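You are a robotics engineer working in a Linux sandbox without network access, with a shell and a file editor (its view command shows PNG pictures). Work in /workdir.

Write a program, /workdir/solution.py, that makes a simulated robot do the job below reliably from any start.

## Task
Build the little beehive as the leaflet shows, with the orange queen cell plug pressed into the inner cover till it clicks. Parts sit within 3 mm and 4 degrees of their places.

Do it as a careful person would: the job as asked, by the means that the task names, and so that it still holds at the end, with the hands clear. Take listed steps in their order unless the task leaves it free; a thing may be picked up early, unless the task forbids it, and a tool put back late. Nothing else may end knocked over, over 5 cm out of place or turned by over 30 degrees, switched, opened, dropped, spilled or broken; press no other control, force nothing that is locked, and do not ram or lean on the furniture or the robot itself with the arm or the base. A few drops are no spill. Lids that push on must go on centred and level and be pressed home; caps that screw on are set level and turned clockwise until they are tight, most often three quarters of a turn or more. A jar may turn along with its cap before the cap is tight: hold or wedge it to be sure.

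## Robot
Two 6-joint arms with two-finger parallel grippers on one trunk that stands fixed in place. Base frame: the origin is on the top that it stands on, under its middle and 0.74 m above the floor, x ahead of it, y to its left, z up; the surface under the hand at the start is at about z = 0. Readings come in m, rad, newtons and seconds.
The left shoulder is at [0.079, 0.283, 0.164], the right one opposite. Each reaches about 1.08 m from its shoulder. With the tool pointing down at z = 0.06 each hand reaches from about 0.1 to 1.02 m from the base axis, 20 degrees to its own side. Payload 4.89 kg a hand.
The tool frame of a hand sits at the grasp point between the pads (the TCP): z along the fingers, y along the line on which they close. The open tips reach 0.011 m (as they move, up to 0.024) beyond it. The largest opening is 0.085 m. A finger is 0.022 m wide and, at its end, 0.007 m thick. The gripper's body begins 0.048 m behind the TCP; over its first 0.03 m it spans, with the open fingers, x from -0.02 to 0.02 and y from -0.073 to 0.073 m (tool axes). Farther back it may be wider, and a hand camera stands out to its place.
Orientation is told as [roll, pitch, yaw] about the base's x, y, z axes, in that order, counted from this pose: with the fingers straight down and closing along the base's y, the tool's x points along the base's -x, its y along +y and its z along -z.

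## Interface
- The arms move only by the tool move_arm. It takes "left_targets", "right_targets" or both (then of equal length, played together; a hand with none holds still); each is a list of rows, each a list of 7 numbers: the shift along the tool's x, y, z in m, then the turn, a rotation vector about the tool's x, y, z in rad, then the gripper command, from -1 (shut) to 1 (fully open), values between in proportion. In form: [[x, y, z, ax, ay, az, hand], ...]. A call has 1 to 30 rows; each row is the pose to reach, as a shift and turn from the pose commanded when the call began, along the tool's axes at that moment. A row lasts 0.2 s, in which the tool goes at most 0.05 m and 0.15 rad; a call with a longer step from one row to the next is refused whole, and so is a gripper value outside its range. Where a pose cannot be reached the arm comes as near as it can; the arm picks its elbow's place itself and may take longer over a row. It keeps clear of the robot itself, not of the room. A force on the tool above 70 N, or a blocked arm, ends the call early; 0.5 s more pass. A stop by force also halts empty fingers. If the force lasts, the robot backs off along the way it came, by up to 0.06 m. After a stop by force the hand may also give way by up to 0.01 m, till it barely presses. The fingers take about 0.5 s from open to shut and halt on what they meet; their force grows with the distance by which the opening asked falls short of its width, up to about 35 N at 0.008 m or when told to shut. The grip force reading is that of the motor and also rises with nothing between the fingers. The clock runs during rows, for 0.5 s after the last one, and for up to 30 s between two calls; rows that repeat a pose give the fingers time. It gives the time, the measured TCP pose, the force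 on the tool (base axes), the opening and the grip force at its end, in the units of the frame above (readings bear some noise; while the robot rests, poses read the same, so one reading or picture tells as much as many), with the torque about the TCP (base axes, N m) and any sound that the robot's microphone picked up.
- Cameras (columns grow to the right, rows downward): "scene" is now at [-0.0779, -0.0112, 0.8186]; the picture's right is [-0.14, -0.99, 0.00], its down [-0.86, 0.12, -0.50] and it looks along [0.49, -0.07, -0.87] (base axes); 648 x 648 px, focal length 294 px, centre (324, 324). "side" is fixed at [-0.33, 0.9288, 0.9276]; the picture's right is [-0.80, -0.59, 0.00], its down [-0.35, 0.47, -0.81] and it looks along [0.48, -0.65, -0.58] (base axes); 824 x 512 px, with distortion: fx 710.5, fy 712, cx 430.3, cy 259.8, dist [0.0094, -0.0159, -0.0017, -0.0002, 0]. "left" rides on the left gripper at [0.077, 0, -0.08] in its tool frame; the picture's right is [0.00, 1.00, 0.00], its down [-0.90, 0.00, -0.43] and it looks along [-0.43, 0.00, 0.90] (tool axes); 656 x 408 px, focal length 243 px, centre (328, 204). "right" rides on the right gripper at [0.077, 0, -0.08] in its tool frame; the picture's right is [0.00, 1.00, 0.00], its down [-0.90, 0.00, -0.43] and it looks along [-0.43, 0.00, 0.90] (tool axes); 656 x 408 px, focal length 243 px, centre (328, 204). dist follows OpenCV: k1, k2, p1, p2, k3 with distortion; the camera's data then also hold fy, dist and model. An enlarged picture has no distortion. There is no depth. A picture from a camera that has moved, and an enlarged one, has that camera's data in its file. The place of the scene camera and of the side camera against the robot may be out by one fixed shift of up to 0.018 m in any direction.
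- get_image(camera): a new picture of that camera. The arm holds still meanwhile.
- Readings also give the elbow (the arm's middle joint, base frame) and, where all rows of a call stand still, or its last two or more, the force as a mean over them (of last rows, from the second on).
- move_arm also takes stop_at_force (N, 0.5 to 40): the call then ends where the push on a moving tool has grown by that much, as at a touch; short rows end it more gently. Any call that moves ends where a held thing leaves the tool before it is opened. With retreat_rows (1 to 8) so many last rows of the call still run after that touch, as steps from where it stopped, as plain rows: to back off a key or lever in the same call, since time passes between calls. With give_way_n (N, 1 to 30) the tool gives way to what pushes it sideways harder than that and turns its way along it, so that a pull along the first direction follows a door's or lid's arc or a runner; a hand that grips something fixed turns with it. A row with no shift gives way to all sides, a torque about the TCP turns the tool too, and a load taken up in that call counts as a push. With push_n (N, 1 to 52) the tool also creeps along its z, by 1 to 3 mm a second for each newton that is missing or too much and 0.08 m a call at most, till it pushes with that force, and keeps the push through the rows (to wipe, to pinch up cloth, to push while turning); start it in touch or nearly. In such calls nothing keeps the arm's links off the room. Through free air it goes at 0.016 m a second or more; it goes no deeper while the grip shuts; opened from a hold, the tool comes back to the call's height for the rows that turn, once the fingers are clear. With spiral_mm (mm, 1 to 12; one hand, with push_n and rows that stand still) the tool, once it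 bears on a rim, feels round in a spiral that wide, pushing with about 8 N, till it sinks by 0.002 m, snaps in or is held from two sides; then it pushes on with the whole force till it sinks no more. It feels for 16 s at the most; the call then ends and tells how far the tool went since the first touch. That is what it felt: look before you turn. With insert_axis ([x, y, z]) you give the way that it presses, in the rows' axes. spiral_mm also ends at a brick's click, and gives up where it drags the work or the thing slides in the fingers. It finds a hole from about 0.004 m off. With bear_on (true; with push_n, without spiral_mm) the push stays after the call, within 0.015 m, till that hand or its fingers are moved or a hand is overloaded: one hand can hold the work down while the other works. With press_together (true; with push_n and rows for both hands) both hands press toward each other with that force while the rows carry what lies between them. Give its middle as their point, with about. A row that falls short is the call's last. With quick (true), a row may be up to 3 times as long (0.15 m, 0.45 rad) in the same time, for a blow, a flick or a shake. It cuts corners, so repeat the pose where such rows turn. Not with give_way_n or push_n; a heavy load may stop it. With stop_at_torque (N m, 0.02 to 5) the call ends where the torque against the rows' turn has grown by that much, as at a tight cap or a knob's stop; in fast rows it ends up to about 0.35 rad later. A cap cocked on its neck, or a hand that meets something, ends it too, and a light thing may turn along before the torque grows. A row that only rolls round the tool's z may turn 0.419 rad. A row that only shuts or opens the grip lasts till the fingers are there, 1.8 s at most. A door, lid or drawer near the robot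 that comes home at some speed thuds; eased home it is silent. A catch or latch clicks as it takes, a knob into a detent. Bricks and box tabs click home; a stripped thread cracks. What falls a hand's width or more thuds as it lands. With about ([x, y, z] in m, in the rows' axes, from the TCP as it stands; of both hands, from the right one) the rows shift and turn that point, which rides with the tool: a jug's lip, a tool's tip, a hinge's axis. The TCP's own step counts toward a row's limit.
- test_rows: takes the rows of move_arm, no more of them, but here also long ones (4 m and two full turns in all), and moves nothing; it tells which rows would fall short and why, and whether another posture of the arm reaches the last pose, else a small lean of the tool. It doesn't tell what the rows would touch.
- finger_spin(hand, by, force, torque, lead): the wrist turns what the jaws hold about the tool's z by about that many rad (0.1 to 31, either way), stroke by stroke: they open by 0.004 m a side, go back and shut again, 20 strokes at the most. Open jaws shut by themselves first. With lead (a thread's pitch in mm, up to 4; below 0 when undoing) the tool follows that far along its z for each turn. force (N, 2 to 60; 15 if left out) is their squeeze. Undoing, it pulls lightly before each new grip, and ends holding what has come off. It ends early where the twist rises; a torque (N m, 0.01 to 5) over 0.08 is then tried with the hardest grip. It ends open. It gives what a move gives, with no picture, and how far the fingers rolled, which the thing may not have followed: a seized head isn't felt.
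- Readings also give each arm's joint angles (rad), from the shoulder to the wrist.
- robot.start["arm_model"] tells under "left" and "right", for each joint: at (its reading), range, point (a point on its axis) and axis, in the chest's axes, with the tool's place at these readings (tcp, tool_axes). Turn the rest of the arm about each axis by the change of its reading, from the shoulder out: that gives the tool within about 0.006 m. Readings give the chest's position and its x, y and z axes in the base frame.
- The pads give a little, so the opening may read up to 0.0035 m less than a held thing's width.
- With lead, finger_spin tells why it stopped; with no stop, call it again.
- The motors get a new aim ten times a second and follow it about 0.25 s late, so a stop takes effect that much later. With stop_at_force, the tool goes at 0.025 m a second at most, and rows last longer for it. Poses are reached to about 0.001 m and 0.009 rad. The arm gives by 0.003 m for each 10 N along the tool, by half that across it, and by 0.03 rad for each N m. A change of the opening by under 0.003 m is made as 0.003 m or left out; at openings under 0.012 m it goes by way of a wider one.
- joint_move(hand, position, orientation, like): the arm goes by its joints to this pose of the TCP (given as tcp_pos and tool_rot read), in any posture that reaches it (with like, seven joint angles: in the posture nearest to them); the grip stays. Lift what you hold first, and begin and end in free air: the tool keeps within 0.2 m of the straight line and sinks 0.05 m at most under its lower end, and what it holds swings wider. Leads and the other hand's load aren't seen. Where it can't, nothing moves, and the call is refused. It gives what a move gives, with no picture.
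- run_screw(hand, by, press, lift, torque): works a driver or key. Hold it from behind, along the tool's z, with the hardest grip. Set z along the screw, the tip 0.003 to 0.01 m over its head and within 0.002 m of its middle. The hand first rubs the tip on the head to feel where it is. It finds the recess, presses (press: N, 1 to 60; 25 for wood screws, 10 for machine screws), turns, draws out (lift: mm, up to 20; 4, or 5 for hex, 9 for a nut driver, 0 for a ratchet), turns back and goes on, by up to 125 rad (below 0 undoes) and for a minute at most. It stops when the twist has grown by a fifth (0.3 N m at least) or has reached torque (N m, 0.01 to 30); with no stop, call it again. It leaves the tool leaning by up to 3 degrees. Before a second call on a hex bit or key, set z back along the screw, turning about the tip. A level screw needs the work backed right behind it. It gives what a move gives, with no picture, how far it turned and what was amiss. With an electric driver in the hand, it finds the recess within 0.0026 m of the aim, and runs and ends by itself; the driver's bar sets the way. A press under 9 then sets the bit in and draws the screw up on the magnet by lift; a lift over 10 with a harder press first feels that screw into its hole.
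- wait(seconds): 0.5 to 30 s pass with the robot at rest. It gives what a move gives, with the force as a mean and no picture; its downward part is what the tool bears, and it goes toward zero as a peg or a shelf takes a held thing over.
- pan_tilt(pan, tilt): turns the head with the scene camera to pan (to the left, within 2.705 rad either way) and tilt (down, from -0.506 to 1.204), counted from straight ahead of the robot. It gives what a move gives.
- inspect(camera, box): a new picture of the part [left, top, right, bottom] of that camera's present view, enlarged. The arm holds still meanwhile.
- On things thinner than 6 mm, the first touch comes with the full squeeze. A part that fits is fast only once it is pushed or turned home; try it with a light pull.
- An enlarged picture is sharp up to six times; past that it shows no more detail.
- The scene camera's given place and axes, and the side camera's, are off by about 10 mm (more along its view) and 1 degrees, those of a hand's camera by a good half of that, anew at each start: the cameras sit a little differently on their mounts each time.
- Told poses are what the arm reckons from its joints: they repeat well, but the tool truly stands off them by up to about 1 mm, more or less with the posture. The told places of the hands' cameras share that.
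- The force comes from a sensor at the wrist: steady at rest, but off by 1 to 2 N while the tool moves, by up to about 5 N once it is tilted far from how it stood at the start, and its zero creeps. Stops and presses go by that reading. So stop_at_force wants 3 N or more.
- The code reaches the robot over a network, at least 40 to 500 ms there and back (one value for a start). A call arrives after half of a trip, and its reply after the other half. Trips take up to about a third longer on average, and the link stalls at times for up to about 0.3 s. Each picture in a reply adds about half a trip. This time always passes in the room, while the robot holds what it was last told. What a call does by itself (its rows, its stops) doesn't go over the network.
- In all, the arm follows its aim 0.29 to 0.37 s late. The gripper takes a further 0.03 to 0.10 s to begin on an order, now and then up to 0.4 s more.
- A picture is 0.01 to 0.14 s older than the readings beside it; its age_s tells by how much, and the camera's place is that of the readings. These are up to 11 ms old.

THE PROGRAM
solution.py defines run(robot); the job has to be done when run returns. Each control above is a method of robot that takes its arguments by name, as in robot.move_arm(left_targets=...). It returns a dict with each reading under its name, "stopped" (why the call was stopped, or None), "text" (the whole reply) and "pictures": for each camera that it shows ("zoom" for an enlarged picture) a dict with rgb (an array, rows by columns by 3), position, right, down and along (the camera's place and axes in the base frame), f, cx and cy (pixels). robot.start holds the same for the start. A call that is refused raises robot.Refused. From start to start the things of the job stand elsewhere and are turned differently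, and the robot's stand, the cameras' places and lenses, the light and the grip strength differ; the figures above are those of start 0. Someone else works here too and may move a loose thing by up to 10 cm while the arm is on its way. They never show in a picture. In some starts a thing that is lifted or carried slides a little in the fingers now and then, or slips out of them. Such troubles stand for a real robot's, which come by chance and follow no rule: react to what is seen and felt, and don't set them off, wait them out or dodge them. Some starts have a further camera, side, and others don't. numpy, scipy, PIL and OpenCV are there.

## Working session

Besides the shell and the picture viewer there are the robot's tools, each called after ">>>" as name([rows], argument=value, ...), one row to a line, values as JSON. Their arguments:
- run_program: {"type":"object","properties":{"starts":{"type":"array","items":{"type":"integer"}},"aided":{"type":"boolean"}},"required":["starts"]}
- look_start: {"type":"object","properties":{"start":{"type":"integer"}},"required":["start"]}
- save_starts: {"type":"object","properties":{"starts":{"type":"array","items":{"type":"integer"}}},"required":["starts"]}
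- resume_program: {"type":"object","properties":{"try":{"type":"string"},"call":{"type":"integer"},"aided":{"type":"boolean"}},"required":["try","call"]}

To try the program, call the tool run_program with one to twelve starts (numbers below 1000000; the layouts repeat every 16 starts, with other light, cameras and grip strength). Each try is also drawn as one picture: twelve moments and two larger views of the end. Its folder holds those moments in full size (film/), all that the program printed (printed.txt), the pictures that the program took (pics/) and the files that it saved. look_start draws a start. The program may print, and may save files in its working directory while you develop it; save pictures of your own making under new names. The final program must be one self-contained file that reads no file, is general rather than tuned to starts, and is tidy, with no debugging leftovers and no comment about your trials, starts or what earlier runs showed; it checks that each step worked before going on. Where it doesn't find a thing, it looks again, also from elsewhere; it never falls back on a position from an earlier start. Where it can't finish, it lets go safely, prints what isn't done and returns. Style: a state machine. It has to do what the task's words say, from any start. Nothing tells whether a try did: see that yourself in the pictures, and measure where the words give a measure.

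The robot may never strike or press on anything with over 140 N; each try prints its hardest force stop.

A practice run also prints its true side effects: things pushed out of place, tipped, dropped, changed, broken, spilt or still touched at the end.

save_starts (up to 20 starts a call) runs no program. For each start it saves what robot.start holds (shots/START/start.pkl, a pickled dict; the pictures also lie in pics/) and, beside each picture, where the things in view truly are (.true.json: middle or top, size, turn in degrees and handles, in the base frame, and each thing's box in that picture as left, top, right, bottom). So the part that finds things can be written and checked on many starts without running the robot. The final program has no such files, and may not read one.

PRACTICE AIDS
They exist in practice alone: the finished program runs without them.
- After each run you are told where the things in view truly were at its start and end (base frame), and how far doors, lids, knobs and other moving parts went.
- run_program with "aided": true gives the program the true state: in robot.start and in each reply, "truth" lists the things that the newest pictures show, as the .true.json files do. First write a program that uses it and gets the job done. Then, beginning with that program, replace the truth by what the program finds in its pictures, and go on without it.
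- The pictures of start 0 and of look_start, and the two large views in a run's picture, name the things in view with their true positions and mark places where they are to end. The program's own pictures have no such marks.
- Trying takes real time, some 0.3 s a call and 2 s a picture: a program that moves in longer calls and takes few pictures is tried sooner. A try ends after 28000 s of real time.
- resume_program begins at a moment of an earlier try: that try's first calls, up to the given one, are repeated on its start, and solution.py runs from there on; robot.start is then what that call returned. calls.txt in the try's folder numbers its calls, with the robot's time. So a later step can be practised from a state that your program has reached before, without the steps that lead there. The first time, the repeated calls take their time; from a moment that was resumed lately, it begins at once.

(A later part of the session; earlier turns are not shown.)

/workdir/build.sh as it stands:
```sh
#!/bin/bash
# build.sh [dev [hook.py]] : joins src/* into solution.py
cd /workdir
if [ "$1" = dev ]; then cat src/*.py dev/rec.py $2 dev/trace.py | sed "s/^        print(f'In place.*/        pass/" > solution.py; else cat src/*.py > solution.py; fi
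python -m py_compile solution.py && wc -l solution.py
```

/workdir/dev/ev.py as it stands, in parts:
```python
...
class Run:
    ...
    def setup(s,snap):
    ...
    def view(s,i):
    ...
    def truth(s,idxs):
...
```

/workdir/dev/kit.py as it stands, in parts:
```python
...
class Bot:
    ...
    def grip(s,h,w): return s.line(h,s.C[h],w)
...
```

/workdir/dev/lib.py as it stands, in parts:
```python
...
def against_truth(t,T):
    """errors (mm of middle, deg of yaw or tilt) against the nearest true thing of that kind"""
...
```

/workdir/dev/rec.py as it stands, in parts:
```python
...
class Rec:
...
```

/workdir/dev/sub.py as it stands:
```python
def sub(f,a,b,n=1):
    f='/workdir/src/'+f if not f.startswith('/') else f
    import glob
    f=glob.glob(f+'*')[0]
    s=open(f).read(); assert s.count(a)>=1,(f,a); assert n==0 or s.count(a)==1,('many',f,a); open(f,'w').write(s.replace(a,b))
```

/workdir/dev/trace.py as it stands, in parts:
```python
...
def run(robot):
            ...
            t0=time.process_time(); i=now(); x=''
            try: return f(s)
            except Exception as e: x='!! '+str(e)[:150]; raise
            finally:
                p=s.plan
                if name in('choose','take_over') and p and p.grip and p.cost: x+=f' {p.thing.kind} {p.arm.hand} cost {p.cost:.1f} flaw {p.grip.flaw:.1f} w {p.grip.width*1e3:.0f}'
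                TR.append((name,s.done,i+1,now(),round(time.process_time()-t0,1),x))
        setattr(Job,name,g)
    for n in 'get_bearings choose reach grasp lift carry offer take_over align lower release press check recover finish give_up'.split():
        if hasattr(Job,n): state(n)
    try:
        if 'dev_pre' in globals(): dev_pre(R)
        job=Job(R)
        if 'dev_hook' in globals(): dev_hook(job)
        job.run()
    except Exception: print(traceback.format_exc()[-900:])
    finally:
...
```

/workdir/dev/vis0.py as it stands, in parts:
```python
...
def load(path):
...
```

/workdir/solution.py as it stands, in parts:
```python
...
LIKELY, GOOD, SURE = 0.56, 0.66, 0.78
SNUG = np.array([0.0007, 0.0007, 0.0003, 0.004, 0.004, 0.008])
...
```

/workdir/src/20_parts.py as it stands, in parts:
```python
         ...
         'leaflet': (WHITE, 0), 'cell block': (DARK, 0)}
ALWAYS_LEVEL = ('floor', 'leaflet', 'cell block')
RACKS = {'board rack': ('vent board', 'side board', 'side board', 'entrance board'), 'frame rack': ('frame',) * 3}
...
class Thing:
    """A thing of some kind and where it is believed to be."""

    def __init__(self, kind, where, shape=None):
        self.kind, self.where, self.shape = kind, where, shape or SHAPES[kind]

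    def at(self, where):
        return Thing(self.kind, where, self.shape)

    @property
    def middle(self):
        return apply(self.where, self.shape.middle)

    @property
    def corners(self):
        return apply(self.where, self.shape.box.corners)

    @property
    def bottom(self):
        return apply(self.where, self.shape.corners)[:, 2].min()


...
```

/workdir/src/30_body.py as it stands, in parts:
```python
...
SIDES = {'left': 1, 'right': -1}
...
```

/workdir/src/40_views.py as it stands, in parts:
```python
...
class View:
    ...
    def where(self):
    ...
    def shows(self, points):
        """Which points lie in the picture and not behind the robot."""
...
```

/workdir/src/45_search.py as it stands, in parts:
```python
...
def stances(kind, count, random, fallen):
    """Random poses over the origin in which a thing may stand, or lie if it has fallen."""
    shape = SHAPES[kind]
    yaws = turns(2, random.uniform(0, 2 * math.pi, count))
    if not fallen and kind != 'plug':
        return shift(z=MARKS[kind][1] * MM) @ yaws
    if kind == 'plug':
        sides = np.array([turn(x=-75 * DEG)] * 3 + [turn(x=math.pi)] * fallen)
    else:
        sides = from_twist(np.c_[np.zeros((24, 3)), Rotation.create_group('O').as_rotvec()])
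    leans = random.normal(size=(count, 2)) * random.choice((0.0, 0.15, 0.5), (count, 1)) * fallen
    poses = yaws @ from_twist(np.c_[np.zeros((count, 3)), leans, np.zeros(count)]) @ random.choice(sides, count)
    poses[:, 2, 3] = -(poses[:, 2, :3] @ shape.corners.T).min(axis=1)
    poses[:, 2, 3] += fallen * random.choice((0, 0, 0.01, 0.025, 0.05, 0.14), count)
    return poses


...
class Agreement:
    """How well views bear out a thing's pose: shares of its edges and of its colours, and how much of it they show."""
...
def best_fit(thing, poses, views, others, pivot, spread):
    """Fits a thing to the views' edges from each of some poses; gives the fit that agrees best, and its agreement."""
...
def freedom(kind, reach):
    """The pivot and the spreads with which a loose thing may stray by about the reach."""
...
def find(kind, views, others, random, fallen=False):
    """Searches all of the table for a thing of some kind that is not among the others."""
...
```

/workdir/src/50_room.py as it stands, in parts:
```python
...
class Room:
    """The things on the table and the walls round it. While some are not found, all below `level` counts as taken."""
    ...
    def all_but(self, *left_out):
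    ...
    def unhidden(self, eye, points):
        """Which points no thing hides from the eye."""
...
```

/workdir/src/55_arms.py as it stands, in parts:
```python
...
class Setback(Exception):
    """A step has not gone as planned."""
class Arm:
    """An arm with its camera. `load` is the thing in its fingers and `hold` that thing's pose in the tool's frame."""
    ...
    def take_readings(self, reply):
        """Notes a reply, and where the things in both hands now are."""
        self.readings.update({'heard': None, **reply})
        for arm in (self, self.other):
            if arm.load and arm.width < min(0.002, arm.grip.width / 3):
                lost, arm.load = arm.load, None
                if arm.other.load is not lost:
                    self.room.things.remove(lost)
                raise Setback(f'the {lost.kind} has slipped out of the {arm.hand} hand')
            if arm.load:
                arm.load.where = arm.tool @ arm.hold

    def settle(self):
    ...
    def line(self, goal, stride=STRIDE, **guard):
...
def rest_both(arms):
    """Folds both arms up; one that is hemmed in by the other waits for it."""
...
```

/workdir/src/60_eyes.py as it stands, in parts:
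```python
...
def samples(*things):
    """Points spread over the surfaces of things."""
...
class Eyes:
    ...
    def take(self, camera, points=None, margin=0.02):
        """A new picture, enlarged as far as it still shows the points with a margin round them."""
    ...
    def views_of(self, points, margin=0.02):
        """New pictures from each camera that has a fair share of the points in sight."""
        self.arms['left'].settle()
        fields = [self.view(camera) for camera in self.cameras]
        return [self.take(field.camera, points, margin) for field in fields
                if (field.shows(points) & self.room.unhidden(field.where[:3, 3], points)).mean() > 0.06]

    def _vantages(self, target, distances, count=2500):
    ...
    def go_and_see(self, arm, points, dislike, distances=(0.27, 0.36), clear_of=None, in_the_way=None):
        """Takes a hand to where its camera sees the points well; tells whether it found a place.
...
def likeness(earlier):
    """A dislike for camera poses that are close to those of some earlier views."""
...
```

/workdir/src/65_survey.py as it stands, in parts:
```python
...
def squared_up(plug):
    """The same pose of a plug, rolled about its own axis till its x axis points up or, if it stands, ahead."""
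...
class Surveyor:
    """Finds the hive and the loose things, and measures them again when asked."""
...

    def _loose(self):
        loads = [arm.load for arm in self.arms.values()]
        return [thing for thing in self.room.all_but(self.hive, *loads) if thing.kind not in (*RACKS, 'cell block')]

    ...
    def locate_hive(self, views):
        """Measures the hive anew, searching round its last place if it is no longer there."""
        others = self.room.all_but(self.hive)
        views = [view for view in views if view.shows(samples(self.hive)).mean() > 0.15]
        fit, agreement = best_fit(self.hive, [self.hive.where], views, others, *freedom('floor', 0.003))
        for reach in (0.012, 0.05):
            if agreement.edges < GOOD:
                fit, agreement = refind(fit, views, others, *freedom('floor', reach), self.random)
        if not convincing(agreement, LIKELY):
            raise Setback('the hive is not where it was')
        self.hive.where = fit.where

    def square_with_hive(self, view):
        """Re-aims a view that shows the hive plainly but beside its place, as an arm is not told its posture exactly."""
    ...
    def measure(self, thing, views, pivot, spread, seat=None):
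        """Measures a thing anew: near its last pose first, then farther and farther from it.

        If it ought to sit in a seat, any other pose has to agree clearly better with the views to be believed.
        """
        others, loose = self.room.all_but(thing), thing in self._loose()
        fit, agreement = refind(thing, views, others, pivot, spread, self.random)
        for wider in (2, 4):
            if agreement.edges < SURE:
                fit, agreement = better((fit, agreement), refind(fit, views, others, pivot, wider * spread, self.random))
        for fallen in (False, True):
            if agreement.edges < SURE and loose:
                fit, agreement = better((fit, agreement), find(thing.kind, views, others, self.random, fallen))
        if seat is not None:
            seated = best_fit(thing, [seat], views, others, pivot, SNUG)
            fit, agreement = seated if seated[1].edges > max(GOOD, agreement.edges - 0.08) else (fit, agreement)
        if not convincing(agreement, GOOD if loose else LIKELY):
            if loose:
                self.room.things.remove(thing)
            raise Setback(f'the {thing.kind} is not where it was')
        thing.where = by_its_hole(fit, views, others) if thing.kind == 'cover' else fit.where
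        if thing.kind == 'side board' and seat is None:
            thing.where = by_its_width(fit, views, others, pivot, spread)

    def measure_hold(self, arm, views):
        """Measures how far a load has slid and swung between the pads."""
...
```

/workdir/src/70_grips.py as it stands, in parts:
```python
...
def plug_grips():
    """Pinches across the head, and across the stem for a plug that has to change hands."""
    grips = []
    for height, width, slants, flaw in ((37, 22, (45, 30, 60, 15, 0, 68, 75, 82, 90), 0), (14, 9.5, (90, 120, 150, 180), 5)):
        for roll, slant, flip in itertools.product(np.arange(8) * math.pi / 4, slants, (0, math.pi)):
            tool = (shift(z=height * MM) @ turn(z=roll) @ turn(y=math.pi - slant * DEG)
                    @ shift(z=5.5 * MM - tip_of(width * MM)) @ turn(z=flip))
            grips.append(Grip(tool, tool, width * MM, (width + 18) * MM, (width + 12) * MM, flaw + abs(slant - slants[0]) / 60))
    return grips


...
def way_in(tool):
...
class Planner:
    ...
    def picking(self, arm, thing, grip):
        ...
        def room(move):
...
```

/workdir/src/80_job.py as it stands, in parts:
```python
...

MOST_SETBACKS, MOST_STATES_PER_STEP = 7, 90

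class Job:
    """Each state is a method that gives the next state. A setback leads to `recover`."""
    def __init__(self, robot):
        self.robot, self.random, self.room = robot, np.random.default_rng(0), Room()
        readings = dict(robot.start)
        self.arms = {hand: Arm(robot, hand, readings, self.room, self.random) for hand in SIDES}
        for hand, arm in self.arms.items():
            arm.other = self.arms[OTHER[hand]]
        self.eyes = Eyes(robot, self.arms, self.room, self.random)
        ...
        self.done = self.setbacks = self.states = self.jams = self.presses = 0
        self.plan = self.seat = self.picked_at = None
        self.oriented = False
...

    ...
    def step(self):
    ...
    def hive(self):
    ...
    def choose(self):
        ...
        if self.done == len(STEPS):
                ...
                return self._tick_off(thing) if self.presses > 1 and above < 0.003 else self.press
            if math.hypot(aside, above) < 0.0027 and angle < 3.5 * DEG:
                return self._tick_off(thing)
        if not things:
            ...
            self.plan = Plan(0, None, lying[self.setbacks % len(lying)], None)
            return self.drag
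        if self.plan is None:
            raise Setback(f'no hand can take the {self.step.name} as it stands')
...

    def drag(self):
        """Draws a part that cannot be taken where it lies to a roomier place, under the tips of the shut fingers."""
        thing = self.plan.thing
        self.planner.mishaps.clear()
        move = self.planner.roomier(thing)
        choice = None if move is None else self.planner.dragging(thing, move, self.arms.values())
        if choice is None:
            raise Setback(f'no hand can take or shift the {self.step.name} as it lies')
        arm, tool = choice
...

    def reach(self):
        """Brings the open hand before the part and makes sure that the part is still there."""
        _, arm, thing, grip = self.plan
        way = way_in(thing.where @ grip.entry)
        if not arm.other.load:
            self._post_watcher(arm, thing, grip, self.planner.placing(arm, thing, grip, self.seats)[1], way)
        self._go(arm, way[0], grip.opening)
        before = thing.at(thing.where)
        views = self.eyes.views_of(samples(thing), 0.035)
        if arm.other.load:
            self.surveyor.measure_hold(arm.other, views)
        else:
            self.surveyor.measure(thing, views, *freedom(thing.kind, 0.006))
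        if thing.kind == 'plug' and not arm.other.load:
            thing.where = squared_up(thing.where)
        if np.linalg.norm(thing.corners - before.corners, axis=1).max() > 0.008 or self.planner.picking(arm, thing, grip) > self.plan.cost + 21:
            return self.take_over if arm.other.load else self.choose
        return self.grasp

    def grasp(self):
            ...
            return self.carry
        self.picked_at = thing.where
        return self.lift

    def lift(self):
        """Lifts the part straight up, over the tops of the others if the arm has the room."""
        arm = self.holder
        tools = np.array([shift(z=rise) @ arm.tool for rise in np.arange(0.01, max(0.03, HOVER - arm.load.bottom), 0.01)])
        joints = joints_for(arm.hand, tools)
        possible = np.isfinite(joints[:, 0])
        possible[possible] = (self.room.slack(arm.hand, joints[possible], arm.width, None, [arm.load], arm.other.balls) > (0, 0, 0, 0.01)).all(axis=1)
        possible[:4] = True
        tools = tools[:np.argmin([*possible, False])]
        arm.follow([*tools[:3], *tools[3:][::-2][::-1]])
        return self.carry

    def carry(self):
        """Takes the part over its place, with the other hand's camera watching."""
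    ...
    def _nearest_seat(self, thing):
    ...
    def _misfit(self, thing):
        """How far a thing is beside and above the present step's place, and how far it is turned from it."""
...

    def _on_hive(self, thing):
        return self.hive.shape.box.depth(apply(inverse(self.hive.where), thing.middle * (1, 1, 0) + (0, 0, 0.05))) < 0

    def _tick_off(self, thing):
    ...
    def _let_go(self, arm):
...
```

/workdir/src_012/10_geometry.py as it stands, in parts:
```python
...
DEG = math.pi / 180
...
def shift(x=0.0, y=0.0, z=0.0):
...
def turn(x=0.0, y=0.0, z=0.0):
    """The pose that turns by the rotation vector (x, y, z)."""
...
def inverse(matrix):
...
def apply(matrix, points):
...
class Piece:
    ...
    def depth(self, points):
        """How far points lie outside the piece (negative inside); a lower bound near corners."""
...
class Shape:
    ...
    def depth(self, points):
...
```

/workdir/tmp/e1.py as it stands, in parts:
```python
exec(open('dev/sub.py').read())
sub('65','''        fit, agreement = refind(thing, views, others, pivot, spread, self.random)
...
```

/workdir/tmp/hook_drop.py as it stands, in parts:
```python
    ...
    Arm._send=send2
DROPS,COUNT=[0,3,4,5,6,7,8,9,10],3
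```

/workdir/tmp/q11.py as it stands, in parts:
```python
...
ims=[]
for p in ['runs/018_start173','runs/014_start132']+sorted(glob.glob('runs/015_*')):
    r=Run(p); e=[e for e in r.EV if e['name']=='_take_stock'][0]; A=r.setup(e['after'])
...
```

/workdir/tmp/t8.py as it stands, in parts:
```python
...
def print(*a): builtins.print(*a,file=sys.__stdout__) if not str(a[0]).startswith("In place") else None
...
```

View /workdir/tmp/a.png

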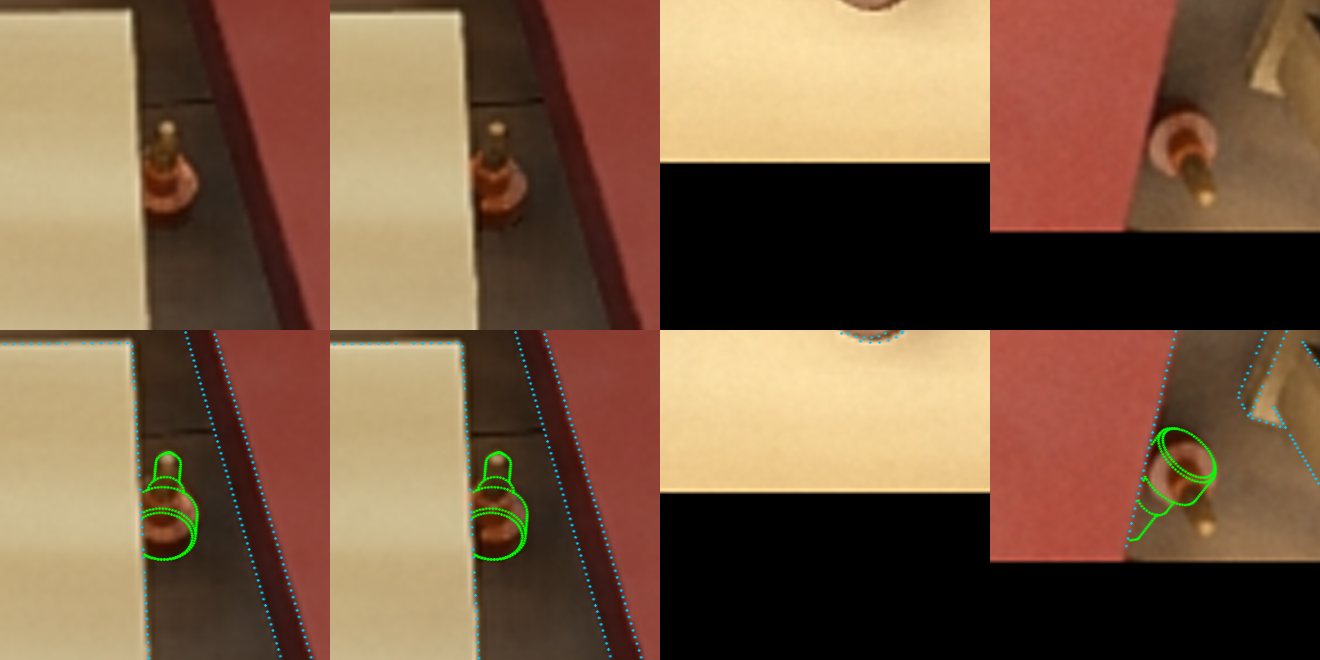

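```bash
cd /workdir; export OMP_NUM_THREADS=1; cat > tmp/q29.py <<'E'
exec(open('/workdir/dev/ev.py').read().split("if __name__")[0])
import glob,os
good=[];bad=[]
for p in sorted(glob.glob('runs/0[23]*')):
    if not os.path.exists(p+'/events.pkl'): continue
    try: r=Run(p)
    except Exception: continue
    for j,e in enumerate(r.EV):
        if e['name']!='_take_stock' or e.get('failed'): continue
        if j+1<len(r.EV) and r.EV[j+1]['name']=='_take_stock': continue
        A=r.setup(e['after']); P=[t for t in A if t.kind=='plug']
        if not P: continue
        T=r.truth(e['views']); err=against_truth(P[0],T)
        if err is None: continue
        V=[r.view(i) for i in e['views']]; a=Agreement(P[0],V,[o for o in A if o is not P[0]])
        (good if np.linalg.norm(err[:3])<7 and abs(err[4])<25 else bad).append((round(a.edges,2),round(a.colours,2),round(a.shown,1),p[5:],j,err.round().tolist()))
print(len(good)); 
for x in sorted(good,key=lambda x:x[1])[:12]: print(x)
print()
for x in sorted(good)[:8]: print(x)
print('bad')
for x in bad: print(x)
E
timeout 560 python tmp/q29.py
```

```text
100
(np.float64(0.81), np.float64(0.45), np.float64(3.0), '025_start174', 1, [-0.0, -1.0, 0.0, 0.0, -0.0])
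(np.float64(0.71), np.float64(0.6), np.float64(21.5), '037_start179', 1, [1.0, 1.0, -1.0, 0.0, 1.0])
(np.float64(0.89), np.float64(0.68), np.float64(1.2), '035_start149', 28, [-0.0, 0.0, -0.0, 0.0, -0.0])
(np.float64(0.86), np.float64(0.69), np.float64(1.2), '035_start149', 12, [-0.0, 1.0, -0.0, 0.0, 0.0])
(np.float64(0.81), np.float64(0.7), np.float64(1.2), '035_start149', 20, [0.0, 0.0, -1.0, 0.0, 1.0])
(np.float64(0.78), np.float64(0.71), np.float64(1.2), '035_start149', 24, [-0.0, 0.0, -1.0, 0.0, 0.0])
(np.float64(0.79), np.float64(0.72), np.float64(18.3), '037_start180', 1, [-0.0, -1.0, 0.0, 0.0, 1.0])
(np.float64(0.86), np.float64(0.73), np.float64(1.2), '035_start149', 16, [0.0, 0.0, -0.0, 0.0, 0.0])
(np.float64(0.75), np.float64(0.74), np.float64(5.9), '029_start147', 3, [0.0, -0.0, 1.0, 0.0, -1.0])
(np.float64(0.82), np.float64(0.77), np.float64(1.3), '037_start176', 76, [-0.0, -0.0, 0.0, 0.0, 1.0])
(np.float64(0.77), np.float64(0.77), np.float64(14.6), '037_start184', 1, [-0.0, -1.0, 0.0, 0.0, -2.0])
(np.float64(0.79), np.float64(0.78), np.float64(6.1), '037_start184', 27, [-1.0, 1.0, 2.0, 0.0, -2.0])

(np.float64(0.61), np.float64(0.88), np.float64(1.6), '037_start176', 67, [-0.0, 3.0, -1.0, 0.0, -0.0])
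(np.float64(0.71), np.float64(0.6), np.float64(21.5), '037_start179', 1, [1.0, 1.0, -1.0, 0.0, 1.0])
(np.float64(0.71), np.float64(0.88), np.float64(3.2), '036_start149', 5, [-0.0, 0.0, 1.0, 0.0, 12.0])
(np.float64(0.73), np.float64(0.8), np.float64(12.3), '037_start177', 1, [-1.0, -0.0, 2.0, 0.0, 5.0])
(np.float64(0.74), np.float64(0.9), np.float64(3.1), '033_start149', 7, [0.0, 1.0, 1.0, 0.0, 13.0])
(np.float64(0.74), np.float64(0.9), np.float64(3.2), '033_start149', 13, [-0.0, 1.0, 1.0, 0.0, 14.0])
(np.float64(0.75), np.float64(0.74), np.float64(5.9), '029_start147', 3, [0.0, -0.0, 1.0, 0.0, -1.0])
(np.float64(0.76), np.float64(0.83), np.float64(6.2), '037_start178', 30, [-1.0, -0.0, 2.0, 0.0, -0.0])
bad
(np.float64(0.73), np.float64(0.86), np.float64(2.8), '033_start149', 1, [0.0, 0.0, 4.0, 0.0, 31.0])
(np.float64(0.58), np.float64(0.71), np.float64(1.8), '033_start149', 3, [5.0, 5.0, 5.0, 0.0, 6.0])
(np.float64(0.78), np.float64(0.9), np.float64(2.7), '033_start149', 9, [1.0, 1.0, 8.0, 0.0, 39.0])
(np.float64(0.71), np.float64(0.83), np.float64(2.8), '035_start149', 1, [1.0, 0.0, -0.0, 0.0, 30.0])
(np.float64(0.79), np.float64(0.94), np.float64(1.5), '035_start149', 3, [2.0, 0.0, -4.0, 0.0, 32.0])
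(np.float64(0.7), np.float64(0.86), np.float64(2.8), '036_start149', 1, [1.0, 0.0, 3.0, 0.0, 31.0])
(np.float64(0.8), np.float64(0.95), np.float64(1.5), '036_start149', 3, [2.0, -0.0, -4.0, 0.0, 30.0])
(np.float64(0.69), np.float64(0.4), np.float64(3.6), '037_start176', 57, [13.0, -3.0, -18.0, 0.0, -105.0])
(np.float64(0.73), np.float64(0.49), np.float64(2.5), '037_start176', 59, [16.0, -3.0, -22.0, 0.0, -105.0])
(np.float64(0.62), np.float64(0.34), np.float64(3.7), '037_start176', 61, [9.0, -1.0, -18.0, 0.0, -92.0])
(np.float64(0.68), np.float64(0.37), np.float64(3.5), '037_start176', 63, [13.0, -4.0, -20.0, 0.0, -109.0])
(np.float64(0.59), np.float64(0.34), np.float64(3.1), '037_start176', 65, [-15.0, 2.0, -3.0, 0.0, -83.0])
(np.float64(0.57), np.float64(0.65), np.float64(6.2), '037_start187', 57, [-1.0, -13.0, -14.0, 0.0, -101.0])
```

```bash
cd /workdir; export OMP_NUM_THREADS=1; cat > tmp/e2.py <<'E'
exec(open('dev/sub.py').read())
sub('45','''[turn(x=-75 * DEG)] * 3 + [turn(x=math.pi)] * fallen''','''[turn(x=-75 * DEG)] * 3 + [turn(x=math.pi)]''')
sub('70','''(14, 9.5, (90''','''(14, 11.5, (90''')
E
python tmp/e2.py; ./build.sh; head -12 dev/lib.py; cat > tmp/q30.py <<'E'
exec(open('/workdir/dev/ev.py').read().split("if __name__")[0])
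for a in sys.argv[1:]:
    p,js=a.split(':'); r=Run('runs/'+p)
    for j in map(int,js.split(',')):
        e=r.EV[j]; A=r.setup(e['after']); O=[t for t in A if t.kind!='plug']; T=r.truth(e['views']); V=[r.view(i) for i in e['views']]
        for fallen in (False,True):
          for seed in (0,1):
            t,ag=find('plug',V,O,np.random.default_rng(seed),fallen)
            print(p,j,fallen,against_truth(t,T).round(),'e%.2f c%.2f sc%.5f'%(ag.edges,ag.colours,ag.score),flush=True)
E
python tmp/q30.py 037_start176:57,59,61,63,65 037_start187:57 033_start149:1,3,9
```

```text
2239 solution.py
# dev: load final modules + helpers to read logs
import pickle,glob,sys,time,os
_upto=globals().get('UPTO','99')
for _f in sorted(glob.glob('/workdir/src/*.py')):
    if os.path.basename(_f)[:2]<=_upto: exec(compile(open(_f).read(),_f,'exec'))
np.set_printoptions(precision=2,suppress=True,linewidth=200)
if 'Thing' not in globals():
    class Thing:
        def __init__(s,kind,where): s.kind=kind; s.shape=SHAPES.get(kind); s.where=where
def pic(c):
    c=dict(c); c['rgb']=cv2.imdecode(np.frombuffer(c['rgb'],np.uint8),1); return c
def tool_of(r,h): return pose(r[h+'_tcp_pos'],Rotation.from_euler('xyz',r[h+'_tool_rot']).as_matrix())@FINGERS_DOWN
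037_start176 57 False [-0.  1. -0.  0. -2.] e0.79 c0.42 sc0.00254
037_start176 57 False [-0.  1. -0.  0. -2.] e0.78 c0.42 sc0.00250
037_start176 57 True [ 0.  1. -1.  0. -2.] e0.79 c0.42 sc0.00255
037_start176 57 True [ 0.  1. -0.  0. -1.] e0.78 c0.43 sc0.00251
037_start176 59 False [ 0.  0.  0.  0. -1.] e0.79 c0.49 sc0.00166
037_start176 59 False [ 1.  0.  0.  0. -1.] e0.80 c0.51 sc0.00169
037_start176 59 True [ -8.  -2.  -1.   0. -29.] e0.75 c0.53 sc0.00161
037_start176 59 True [-1.  1.  3.  0. -1.] e0.78 c0.53 sc0.00163
037_start176 61 False [ 0. -0. -0.  0. -1.] e0.80 c0.42 sc0.00257
037_start176 61 False [ 0. -0. -0.  0. -1.] e0.80 c0.41 sc0.00257
037_start176 61 True [ 0. -0. -0.  0. -1.] e0.80 c0.41 sc0.00258
037_start176 61 True [ 0. -0. -0.  0. -1.] e0.80 c0.42 sc0.00257
037_start176 63 False [-1. -0.  0.  0. -2.] e0.79 c0.40 sc0.00256
037_start176 63 False [-1. -0. -0.  0. -3.] e0.79 c0.38 sc0.00254
037_start176 63 True [-1. -0.  0.  0. -2.] e0.79 c0.39 sc0.00252
037_start176 63 True [-1. -0.  0.  0. -2.] e0.79 c0.39 sc0.00254
037_start176 65 False [ -5.  -2.  -4.   0. -24.] e0.67 c0.38 sc0.00177
037_start176 65 False [ -7.  -2.  -1.   0. -26.] e0.65 c0.35 sc0.00173
037_start176 65 True [-11.  -2.   4.   0. -27.] e0.66 c0.38 sc0.00186
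037_start176 65 True [-0.  0. -1.  0. -6.] e0.84 c0.52 sc0.00223
037_start187 57 False [-0. -0.  0.  0. -1.] e0.82 c0.87 sc0.00486
037_start187 57 False [-0. -0.  1.  0. -0.] e0.82 c0.89 sc0.00482
037_start187 57 True [-0. -1.  1.  0. -0.] e0.82 c0.88 sc0.00483
037_start187 57 True [-0. -0.  1.  0. -0.] e0.82 c0.89 sc0.00482
033_start149 1 False [ -5.  11.  17.   0. 102.] e0.66 c0.85 sc0.00207
033_start149 1 False [ -5.  11.  16.   0. 101.] e0.66 c0.85 sc0.00204
033_start149 1 True [ -5.  11.  17.   0. 102.] e0.67 c0.84 sc0.00209
033_start149 1 True [ -5.  11.  17.   0. 102.] e0.66 c0.86 sc0.00211
033_start149 3 False [ -7.  11.  13.   0. 100.] e0.72 c0.92 sc0.00131
033_start149 3 False [ -5.  11.  13.   0. 101.] e0.75 c0.91 sc0.00128
033_start149 3 True [-10.   9.  41.   0. 101.] e0.77 c0.85 sc0.00127
033_start149 3 True [ -5.  11.  12.   0. 101.] e0.74 c0.93 sc0.00123
033_start149 9 False [ -5.  11.  16.   0. 100.] e0.66 c0.88 sc0.00212
033_start149 9 False [ -5.  11.  16.   0. 100.] e0.67 c0.88 sc0.00206
033_start149 9 True [ -5.  11.  16.   0. 100.] e0.66 c0.87 sc0.00210
033_start149 9 True [ -5.  11.  16.   0. 100.] e0.67 c0.87 sc0.00211
```

```bash
cd /workdir; export OMP_NUM_THREADS=1; cat > tmp/e3.py <<'E'
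exec(open('dev/sub.py').read())
sub('65','''        if seat is not None:
            seated = best_fit(thing, [seat], views, others, pivot, SNUG)
            fit, agreement = seated if seated[1].edges > max(GOOD, agreement.edges - 0.08) else (fit, agreement)
''','''        seated, snug = (None, None) if seat is None else best_fit(thing, [seat], views, others, pivot, SNUG)
        if seated and snug.edges > max(GOOD, agreement.edges - 0.08):
            fit, agreement = seated, snug
''')
sub('65','''        if thing.kind == 'side board' and seat is None:''','''        if thing.kind == 'side board' and fit is not seated:''')
sub('65','''    def _loose(self):''','''    def close_views(self, thing):
        """New views of a thing from close by and from different sides."""
        views, points = [], samples(thing)
        near, far = sorted(self.arms.values(), key=lambda arm: -SIDES[arm.hand] * thing.middle[1])
        for arm in (near, near, far):
            if self.eyes.go_and_see(arm, points, likeness(views), (0.18 + thing.shape.radius, 0.28 + thing.shape.radius)):
                arm.settle()
                views.append(self.eyes.take(arm.camera, points, 0.04))
        rest_both(self.arms)
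        return views + self.eyes.views_of(points, 0.04)

    def _loose(self):''')
sub('80','''            if math.hypot(aside, above) < 0.0027 and angle < 3.5 * DEG:
''','''            if self._sits(thing):
''')
sub('80','''            return self.drag
        if self.plan is None:''','''            return self.examine
        if self.plan is None:''')
sub('80','''    def drag(self):''','''    def examine(self):
        """Looks closely at a part that no hand seems able to take."""
        thing = self.plan.thing
        return self.choose if self._measure_anew(thing, self.surveyor.close_views(thing)) > 0.005 else self.drag

    def drag(self):''')
sub('80','''        before = thing.at(thing.where)
        views = self.eyes.views_of(samples(thing), 0.035)
        if arm.other.load:
            self.surveyor.measure_hold(arm.other, views)
        else:
            self.surveyor.measure(thing, views, *freedom(thing.kind, 0.006))
        if thing.kind == 'plug' and not arm.other.load:
            thing.where = squared_up(thing.where)
        if np.linalg.norm(thing.corners - before.corners, axis=1).max() > 0.008 or self.planner.picking(arm, thing, grip) > self.plan.cost + 21:
            return self.take_over if arm.other.load else self.choose
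        return self.grasp
''','''        views = self.eyes.views_of(samples(thing, self.hive) if self._on_hive(thing) else samples(thing), 0.035)
        if self._measure_anew(thing, views) > 0.008 or self._sits(thing) or self.planner.picking(arm, thing, grip) > self.plan.cost + 21:
            return self.take_over if arm.other.load else self.choose
        return self.grasp
''')
sub('80','''        thing = self.plan.thing
        views = self.eyes.views_of(samples(thing, self.hive))
        self.surveyor.locate_hive(views)
        self.surveyor.measure(thing, views, *freedom(thing.kind, 0.006), self._nearest_seat(thing))
        return self.choose
''','''        self._measure_anew(self.plan.thing, self.eyes.views_of(samples(self.plan.thing, self.hive)))
        return self.choose
''')
sub('80','''    def _on_hive(self, thing):
        return self.hive.shape.box.depth(apply(inverse(self.hive.where), thing.middle * (1, 1, 0) + (0, 0, 0.05))) < 0
''','''    def _sits(self, thing):
        aside, above, angle = self._misfit(thing)
        return math.hypot(aside, above) < 0.0027 and angle < 3.5 * DEG

    def _on_hive(self, thing):
        return not self.holder and self.hive.shape.box.depth(apply(inverse(self.hive.where), thing.middle * (1, 1, 0) + (0, 0, 0.05))) < 0

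    def _measure_anew(self, thing, views):
        """Measures a part, held or loose; gives how far it is from where it was thought to be."""
        before, seat = thing.corners, None
        if self._on_hive(thing):
            self.surveyor.locate_hive(views)
            for view in views:
                self.surveyor.square_with_hive(view)
            seat = self._nearest_seat(thing)
        if self.holder:
            self.surveyor.measure_hold(self.holder, views)
        else:
            self.surveyor.measure(thing, views, *freedom(thing.kind, 0.006), seat)
            thing.where = squared_up(thing.where) if thing.kind == 'plug' else thing.where
        return np.linalg.norm(thing.corners - before, axis=1).max()
''')
E
python tmp/e3.py; grep -n "def unhidden" -A14 src/50_room.py; grep -n "class Shape" -A62 src/10_geometry.py | grep -n "box"
```

```text
132:    def unhidden(self, eye, points):
133-        """Which points no thing hides from the eye."""
134-        seen = np.ones(len(points), bool)
135-        for thing in self.things:
136-            back = inverse(thing.where)
137-            seen &= ~thing.shape.hides(apply(back, eye), apply(back, points), -1.5 * MM)
138-        return seen
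11:163-        self.box = block(None, *np.c_[self.low, self.high] / MM)
21:173-        gaps = box_distance(points, self.low, self.high) - radii
25:177-            each = box_distance(points, self.lows[:, None], self.highs[:, None]) - radii
```

```bash
cd /workdir; export OMP_NUM_THREADS=1; cat > tmp/e4.py <<'E'
exec(open('dev/sub.py').read())
sub('80','''        _, arm, thing, grip = self.plan
        way = way_in(thing.where @ grip.entry)
        arm.line(way[0])
''','''        _, arm, thing, grip = self.plan
        self.unladen, following = arm.burden, self.draw_out if self._on_hive(thing) else self.lift
        way = way_in(thing.where @ grip.entry)
        arm.line(way[0])
''')
sub('80','''        self.picked_at = thing.where
        return self.lift
''','''        self.picked_at = thing.where
        return following

    def draw_out(self):
        """Lifts a part a little way off the hive, and feels whether the hive comes along."""
        arm = self.holder
        down = arm.tool
        arm.line(shift(z=0.02) @ down, 0.004)
        arm.settle()
        if arm.burden - self.unladen > WEIGHTS.get(arm.load.kind, 1.3) + 2:
            arm.line(down, 0.003)
            self._let_go(arm)
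            self.planner.mishaps.append((arm, down))
            raise Setback(f'the {self.step.name} sticks in the hive')
        return self.lift
''')
sub('80','''self.plan = self.seat = self.picked_at = None''','''self.plan = self.seat = self.picked_at = self.unladen = None''')
sub('80','''MOST_SETBACKS, MOST_STATES_PER_STEP = 7, 90''','''MOST_SETBACKS, MOST_STATES_PER_STEP = 10, 120''')
sub('55','''    @property
    def balls(self):''','''    @property
    def burden(self):
        return -self.readings[self.hand + '_contact_force'][2]

    @property
    def balls(self):''')
sub('20','''ALWAYS_LEVEL =''','''WEIGHTS = {'feeder': 3.0, 'cover': 2.0, 'roof': 3.5}
ALWAYS_LEVEL =''')
sub('65','''        views = [view for view in views if view.shows(samples(self.hive)).mean() > 0.15]
''','''        views = [view for view in views if view.shows(samples(self.hive)).mean() > 0.15] or views
''')
sub('60','''        return [self.take(field.camera, points, margin) for field in fields
                if (field.shows(points) & self.room.unhidden(field.where[:3, 3], points)).mean() > 0.06]
''','''        cameras = [field.camera for field in fields if (field.shows(points) & self.room.unhidden(field.where[:3, 3], points)).mean() > 0.06]
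        return [self.take(camera, points, margin) for camera in cameras or [self.scene]]
''')
E
python tmp/e4.py; sed -i "s/'get_bearings choose reach grasp lift/'get_bearings choose examine drag draw_out reach grasp lift/" dev/trace.py; sed -i "s/WEIGHTS = {'feeder': 3.0, 'cover': 2.0, 'roof': 3.5}/# What the heavier parts weigh, in N.\nWEIGHTS = {'feeder': 3.0, 'cover': 2.0, 'roof': 3.5}/" src/20_parts.py; ./build.sh
cat > tmp/q31.py <<'E'
# replays check/reach measures on the hive with the present code
exec(open('/workdir/dev/ev.py').read().split("if __name__")[0])
import types
for p in sys.argv[1:]:
    r=Run(p); rng=np.random.default_rng(0)
    for j,e in enumerate(r.EV):
        if e['name']!='measure': continue
        if e['seat'] is None and not (p.endswith('179') and j in (17,18)): continue
        B=r.setup(e['before']); t=B[e['k']]; V=[r.view(i) for i in e['views']]; T=r.truth(e['views'])
        job=Job.__new__(Job); job.room=Room(); job.room.things=B; job.arms={}; job.done=e['before']['done']
        job.surveyor=Surveyor(None,{},job.room,rng); job.surveyor.hive=[o for o in B if o.kind=='floor'][0]
        old=r.setup(e['after'])[e['k']] if not e.get('failed') else None
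        try: job._measure_anew(t,V)
        except Setback as s: print(p[-3:],j,t.kind,'SETBACK',s); continue
        m=job._misfit(t); a=Agreement(t,V,job.room.all_but(t))
        flag='' if job._sits(t) and a.edges>0.8 else '<<<<'
        if flag or p.endswith('179'): print(p[-3:],j,t.kind,'misfit %.1f %.1f %.1f'%(m[0]*1e3,m[1]*1e3,m[2]/DEG),'e%.2f'%a.edges,against_truth(t,T),'old sits',old and job._sits(old),flag,flush=True)
E
(python tmp/q31.py runs/037_start{179,177,180,182,184,186} > tmp/o1.txt 2>&1 &  python tmp/q31.py runs/037_start{176,178,181,183,185,187} > tmp/o2.txt 2>&1; wait); cat tmp/o1.txt tmp/o2.txt
```

```text
2284 solution.py
179 6 vent board misfit 0.5 0.2 0.1 e0.89 [ 0.08 -1.29  0.23 -0.01  0.05] old sits True 
179 11 side board misfit 0.7 -0.2 0.1 e0.98 [ 0.5  -0.64 -0.18  0.13  0.02] old sits True 
179 16 side board misfit 0.4 -0.4 0.2 e0.96 [ 0.17 -1.12 -0.32 -0.69  0.07] old sits False 
179 17 side board misfit 0.6 -0.0 0.2 e0.98 [ 0.17 -0.89 -0.   -0.7   0.09] old sits False 
179 18 side board misfit 0.6 -0.1 0.2 e0.98 [ 0.34 -0.84 -0.04 -0.73  0.07] old sits False 
```

```bash
cd /workdir; export OMP_NUM_THREADS=1; cat tmp/hook_blue.py; grep -H "slipped" runs/*/printed.txt | sed 's/printed.txt:Setback: the//; s/ has slipped out of the//; s/runs\///' | awk '{printf "%s; ", $0} END {print ""}' | fold -w 4000
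```

```text
def dev_hook(job):
    """dev only: lets a blue board fall on purpose till no hand can take it, then stops"""
    rng=np.random.default_rng(int(abs(job.robot.start['left_tcp_pos'][0]*1e4)+abs(job.robot.start['right_tcp_pos'][1]*1e7)))
    K=int(rng.integers(1,3)); left=[4]
    def draw(): return ('lift',int(rng.integers(7,11))) if rng.random()<0.4 else ('carry',int(rng.integers(3,9)))
    todo={K:draw()}
    phase=[None]
    for n in('lift','carry','align','offer','recover'):
        def g(s,f=getattr(Job,n),n=n):
            phase[0]=n
            try: return f(s)
            finally: phase[0]=None
        setattr(Job,n,g)
    choose=Job.choose
    def choose2(s):
        if s.done>K: return None
        if s.done==K and not todo:
            things=[t for t in s.room.things if t.kind=='side board']
            bad=[t for t in things if s.planner.pick([t],s.arms.values(),s.seats,lambda t:0) is None]
            print('call',len(s.robot.log)-1,[(np.round(t.middle,3).tolist(),round(math.degrees(math.asin(min(1,abs(t.where[2,1]))))),t in bad) for t in things])
            left[0]-=1
            if bad or not left[0]: return None
            todo[K]=draw(); s.setbacks=0
        return choose(s)
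    Job.choose=choose2
    send=Arm._send
    def send2(s,rows,**guard):
        if s.load and job.done in todo and (todo[job.done][0]==phase[0] or phase[0]=='carry') and len(rows)>2:
            k=min(todo.pop(job.done)[1],len(rows)); rows=[[*map(float,r),-1] for r in rows[:k]]
            wide=min(1,(s.grip.width+0.006)/(WIDEST/2)-1)
            rows+=[rows[-1][:6]+[wide]]*4
            s.robot.move_arm(**{s.hand+'_targets':rows})
            rows=np.zeros((2,6))
        return send(s,rows,**guard)
    Arm._send=send2
012_start104/ entrance board left hand; 012_start104/ cover left hand; 012_start108/ entrance board left hand; 012_start108/ cover left hand; 012_start110/ frame right hand; 012_start110/ frame right hand; 012_start110/ plug right hand; 013_start113/ frame right hand; 013_start116/ feeder right hand; 013_start117/ frame right hand; 013_start123/ entrance board left hand; 013_start125/ roof right hand; 014_start128/ entrance board left hand; 014_start128/ cover left hand; 014_start135/ cover left hand; 015_start140/ entrance board left hand; 015_start140/ plug right hand; 015_start140/ roof right hand; 015_start141/ frame right hand; 015_start141/ frame right hand; 015_start142/ frame right hand; 015_start142/ plug right hand; 015_start142/ roof right hand; 015_start143/ frame right hand; 015_start143/ cover left hand; 015_start143/ roof right hand; 015_start144/ vent board left hand; 015_start144/ frame right hand; 015_start144/ cover left hand; 015_start145/ vent board left hand; 015_start145/ frame right hand; 015_start145/ roof right hand; 015_start146/ vent board left hand; 015_start146/ frame right hand; 015_start146/ feeder right hand; 015_start147/ vent board left hand; 015_start148/ vent board left hand; 015_start148/ feeder right hand; 015_start148/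 cover left hand; 015_start149/ vent board left hand; 015_start149/ plug right hand; 015_start150/ vent board left hand; 015_start150/ entrance board left hand; 015_start150/ roof right hand; 015_start151/ entrance board left hand; 015_start151/ frame right hand; 015_start151/ roof right hand; 016_start155/ plug left hand; 016_start159/ vent board left hand; 016_start161/ cover left hand; 016_start163/ roof right hand; 018_start164/ side board left hand; 018_start164/ side board left hand; 018_start164/ side board left hand; 018_start164/ side board right hand; 018_start165/ side board left hand; 018_start165/ side board left hand; 018_start166/ side board left hand; 018_start166/ side board left hand; 018_start166/ side board right hand; 018_start166/ side board right hand; 018_start167/ side board left hand; 018_start167/ side board right hand; 018_start168/ vent board left hand; 018_start168/ side board left hand; 018_start168/ side board left hand; 018_start168/ side board left hand; 018_start169/ side board left hand; 018_start170/ side board left hand; 018_start170/ side board right hand; 018_start170/ side board right hand; 018_start171/ side board left hand; 018_start171/ side board left hand; 018_start171/ side board left hand; 018_start171/ side board left hand; 018_start172/ side board left hand; 018_start172/ side board left hand; 018_start172/ side board left hand; 018_start172/ side board left hand; 018_start173/ side board left hand; 018_start173/ side board left hand; 018_start173/ side board left hand; 018_start173/ side board left hand; 018_start174/ side board left hand; 018_start174/ side board left hand; 018_start175/ side board left hand; 018_start175/ side board left hand; 018_start175/ side board left hand; 018_start175/ side board left hand; 027_start173/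 side board left hand; 037_start176/ frame right hand; 037_start176/ feeder right hand; 037_start176/ plug right hand; 037_start177/ frame right hand; 037_start177/ frame left hand; 037_start177/ roof right hand; 037_start178/ vent board left hand; 037_start178/ frame right hand; 037_start178/ roof right hand; 037_start180/ frame right hand; 037_start180/ plug left hand; 037_start180/ roof right hand; 037_start181/ entrance board left hand; 037_start181/ feeder right hand; 037_start181/ plug right hand; 037_start182/ vent board left hand; 037_start182/ frame right hand; 037_start182/ frame left hand; 037_start183/ frame right hand; 037_start183/ frame right hand; 037_start183/ roof right hand; 037_start184/ entrance board left hand; 037_start184/ frame right hand; 037_start184/ roof right hand; 037_start185/ vent board left hand; 037_start185/ frame right hand; 037_start185/ frame right hand; 037_st
art186/ vent board left hand; 037_start186/ vent board right hand; 037_start186/ entrance board left hand; 037_start186/ feeder right hand; 037_start186/ plug right hand; 037_start187/ frame right hand; 037_start187/ cover left hand; 037_start187/ plug left hand; 
```

```bash
cd /workdir; export OMP_NUM_THREADS=1; ./build.sh dev tmp/hook_drop.py; ls runs | cut -d_ -f1 | uniq -c | awk '{printf "%s:%s ", $2,$1}'; du -sh runs; df -h . | tail -1
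```

```text
2371 solution.py
002:1 003:1 005:1 006:2 007:12 008:1 009:1 010:1 011:3 012:12 013:12 014:12 015:12 016:12 017:1 018:12 019:1 020:1 021:1 022:1 023:1 024:1 025:1 026:1 027:1 028:1 029:1 030:1 031:1 032:1 033:1 034:1 035:1 036:1 037:12 11G	runs
/dev/vda        252G   13G   70G  15% /
```

```bash
cd /workdir; grep -H "^call " runs/018_*/printed.txt | sed 's/runs\/018_start//; s/\/printed.txt//' | grep -n "True\|, [6-9][0-9]," | cut -c1-170; echo; grep -c "^call " runs/018_*/printed.txt | tr '\n' ' ' | sed 's/runs\/018_start//g; s/\/printed.txt//g'; ls runs/027_start173 runs/027_start173/film | head -30
```

```text
6:165:call 162 [([0.375, 0.192, 0.018], 89, True)]
12:167:call 160 [([0.4, -0.122, 0.018], 90, True)]
16:169:call 140 [([0.248, -0.038, 0.038], 75, True)]
19:170:call 185 [([0.241, -0.149, 0.04], 89, True)]
31:173:call 172 [([0.252, 0.215, 0.069], 22, False), ([0.281, 0.218, 0.054], 35, True)]
32:174:call 113 [([0.122, 0.156, 0.071], 0, False), ([0.274, -0.073, 0.028], 67, False)]
33:174:call 136 [([0.274, -0.073, 0.028], 67, True), ([0.305, 0.061, 0.062], 0, False)]
37:175:call 179 [([0.187, 0.161, 0.067], 0, False), ([0.507, -0.073, 0.017], 89, True)]

164:4 165:2 166:4 167:2 168:3 169:1 170:3 171:4 172:4 173:4 174:2 175:4 runs/027_start173:
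calls.txt
events.pkl
film
film.png
log.pkl
pics
printed.txt
solution.py

runs/027_start173/film:
00_334s.png
01_355s.png
02_374s.png
03_416s.png
04_439s.png
05_487s.png
06_513s.png
07_570s.png
08_600s.png
09_670s.png
10_706s.png
11_752s.png
```

```bash
cd /workdir; export OMP_NUM_THREADS=1; python - <<'E'
s=open('tmp/hook_drop.py').read()
s=s.replace("    Arm._send=send2\n","""    Arm._send=send2
    redo=set(int(k) for k in rng.choice([0,1,2,3,4,5,6,7,8,10],2,replace=False)); sits=Job._sits
    Job._sits=lambda s,t: sits(s,t) and s.done not in redo
    draw=Job.draw_out
    def draw2(s):
        redo.discard(s.done); arm=s.holder; settle=arm.settle
        def settle2():
            settle(); print('draw_out',s.step.kind,'%.1f'%(arm.burden-s.unladen))
        arm.settle=settle2
        try: return draw(s)
        finally: del arm.settle
    Job.draw_out=draw2
""").replace("DROPS,COUNT=[0,3,4,5,6,7,8,9,10],3","DROPS,COUNT=[0,1,2,3,4,6,7,8,9,9,10],2")
open('tmp/hook_redo.py','w').write(s)
E
./build.sh dev tmp/hook_redo.py
```

```text
2382 solution.py
```

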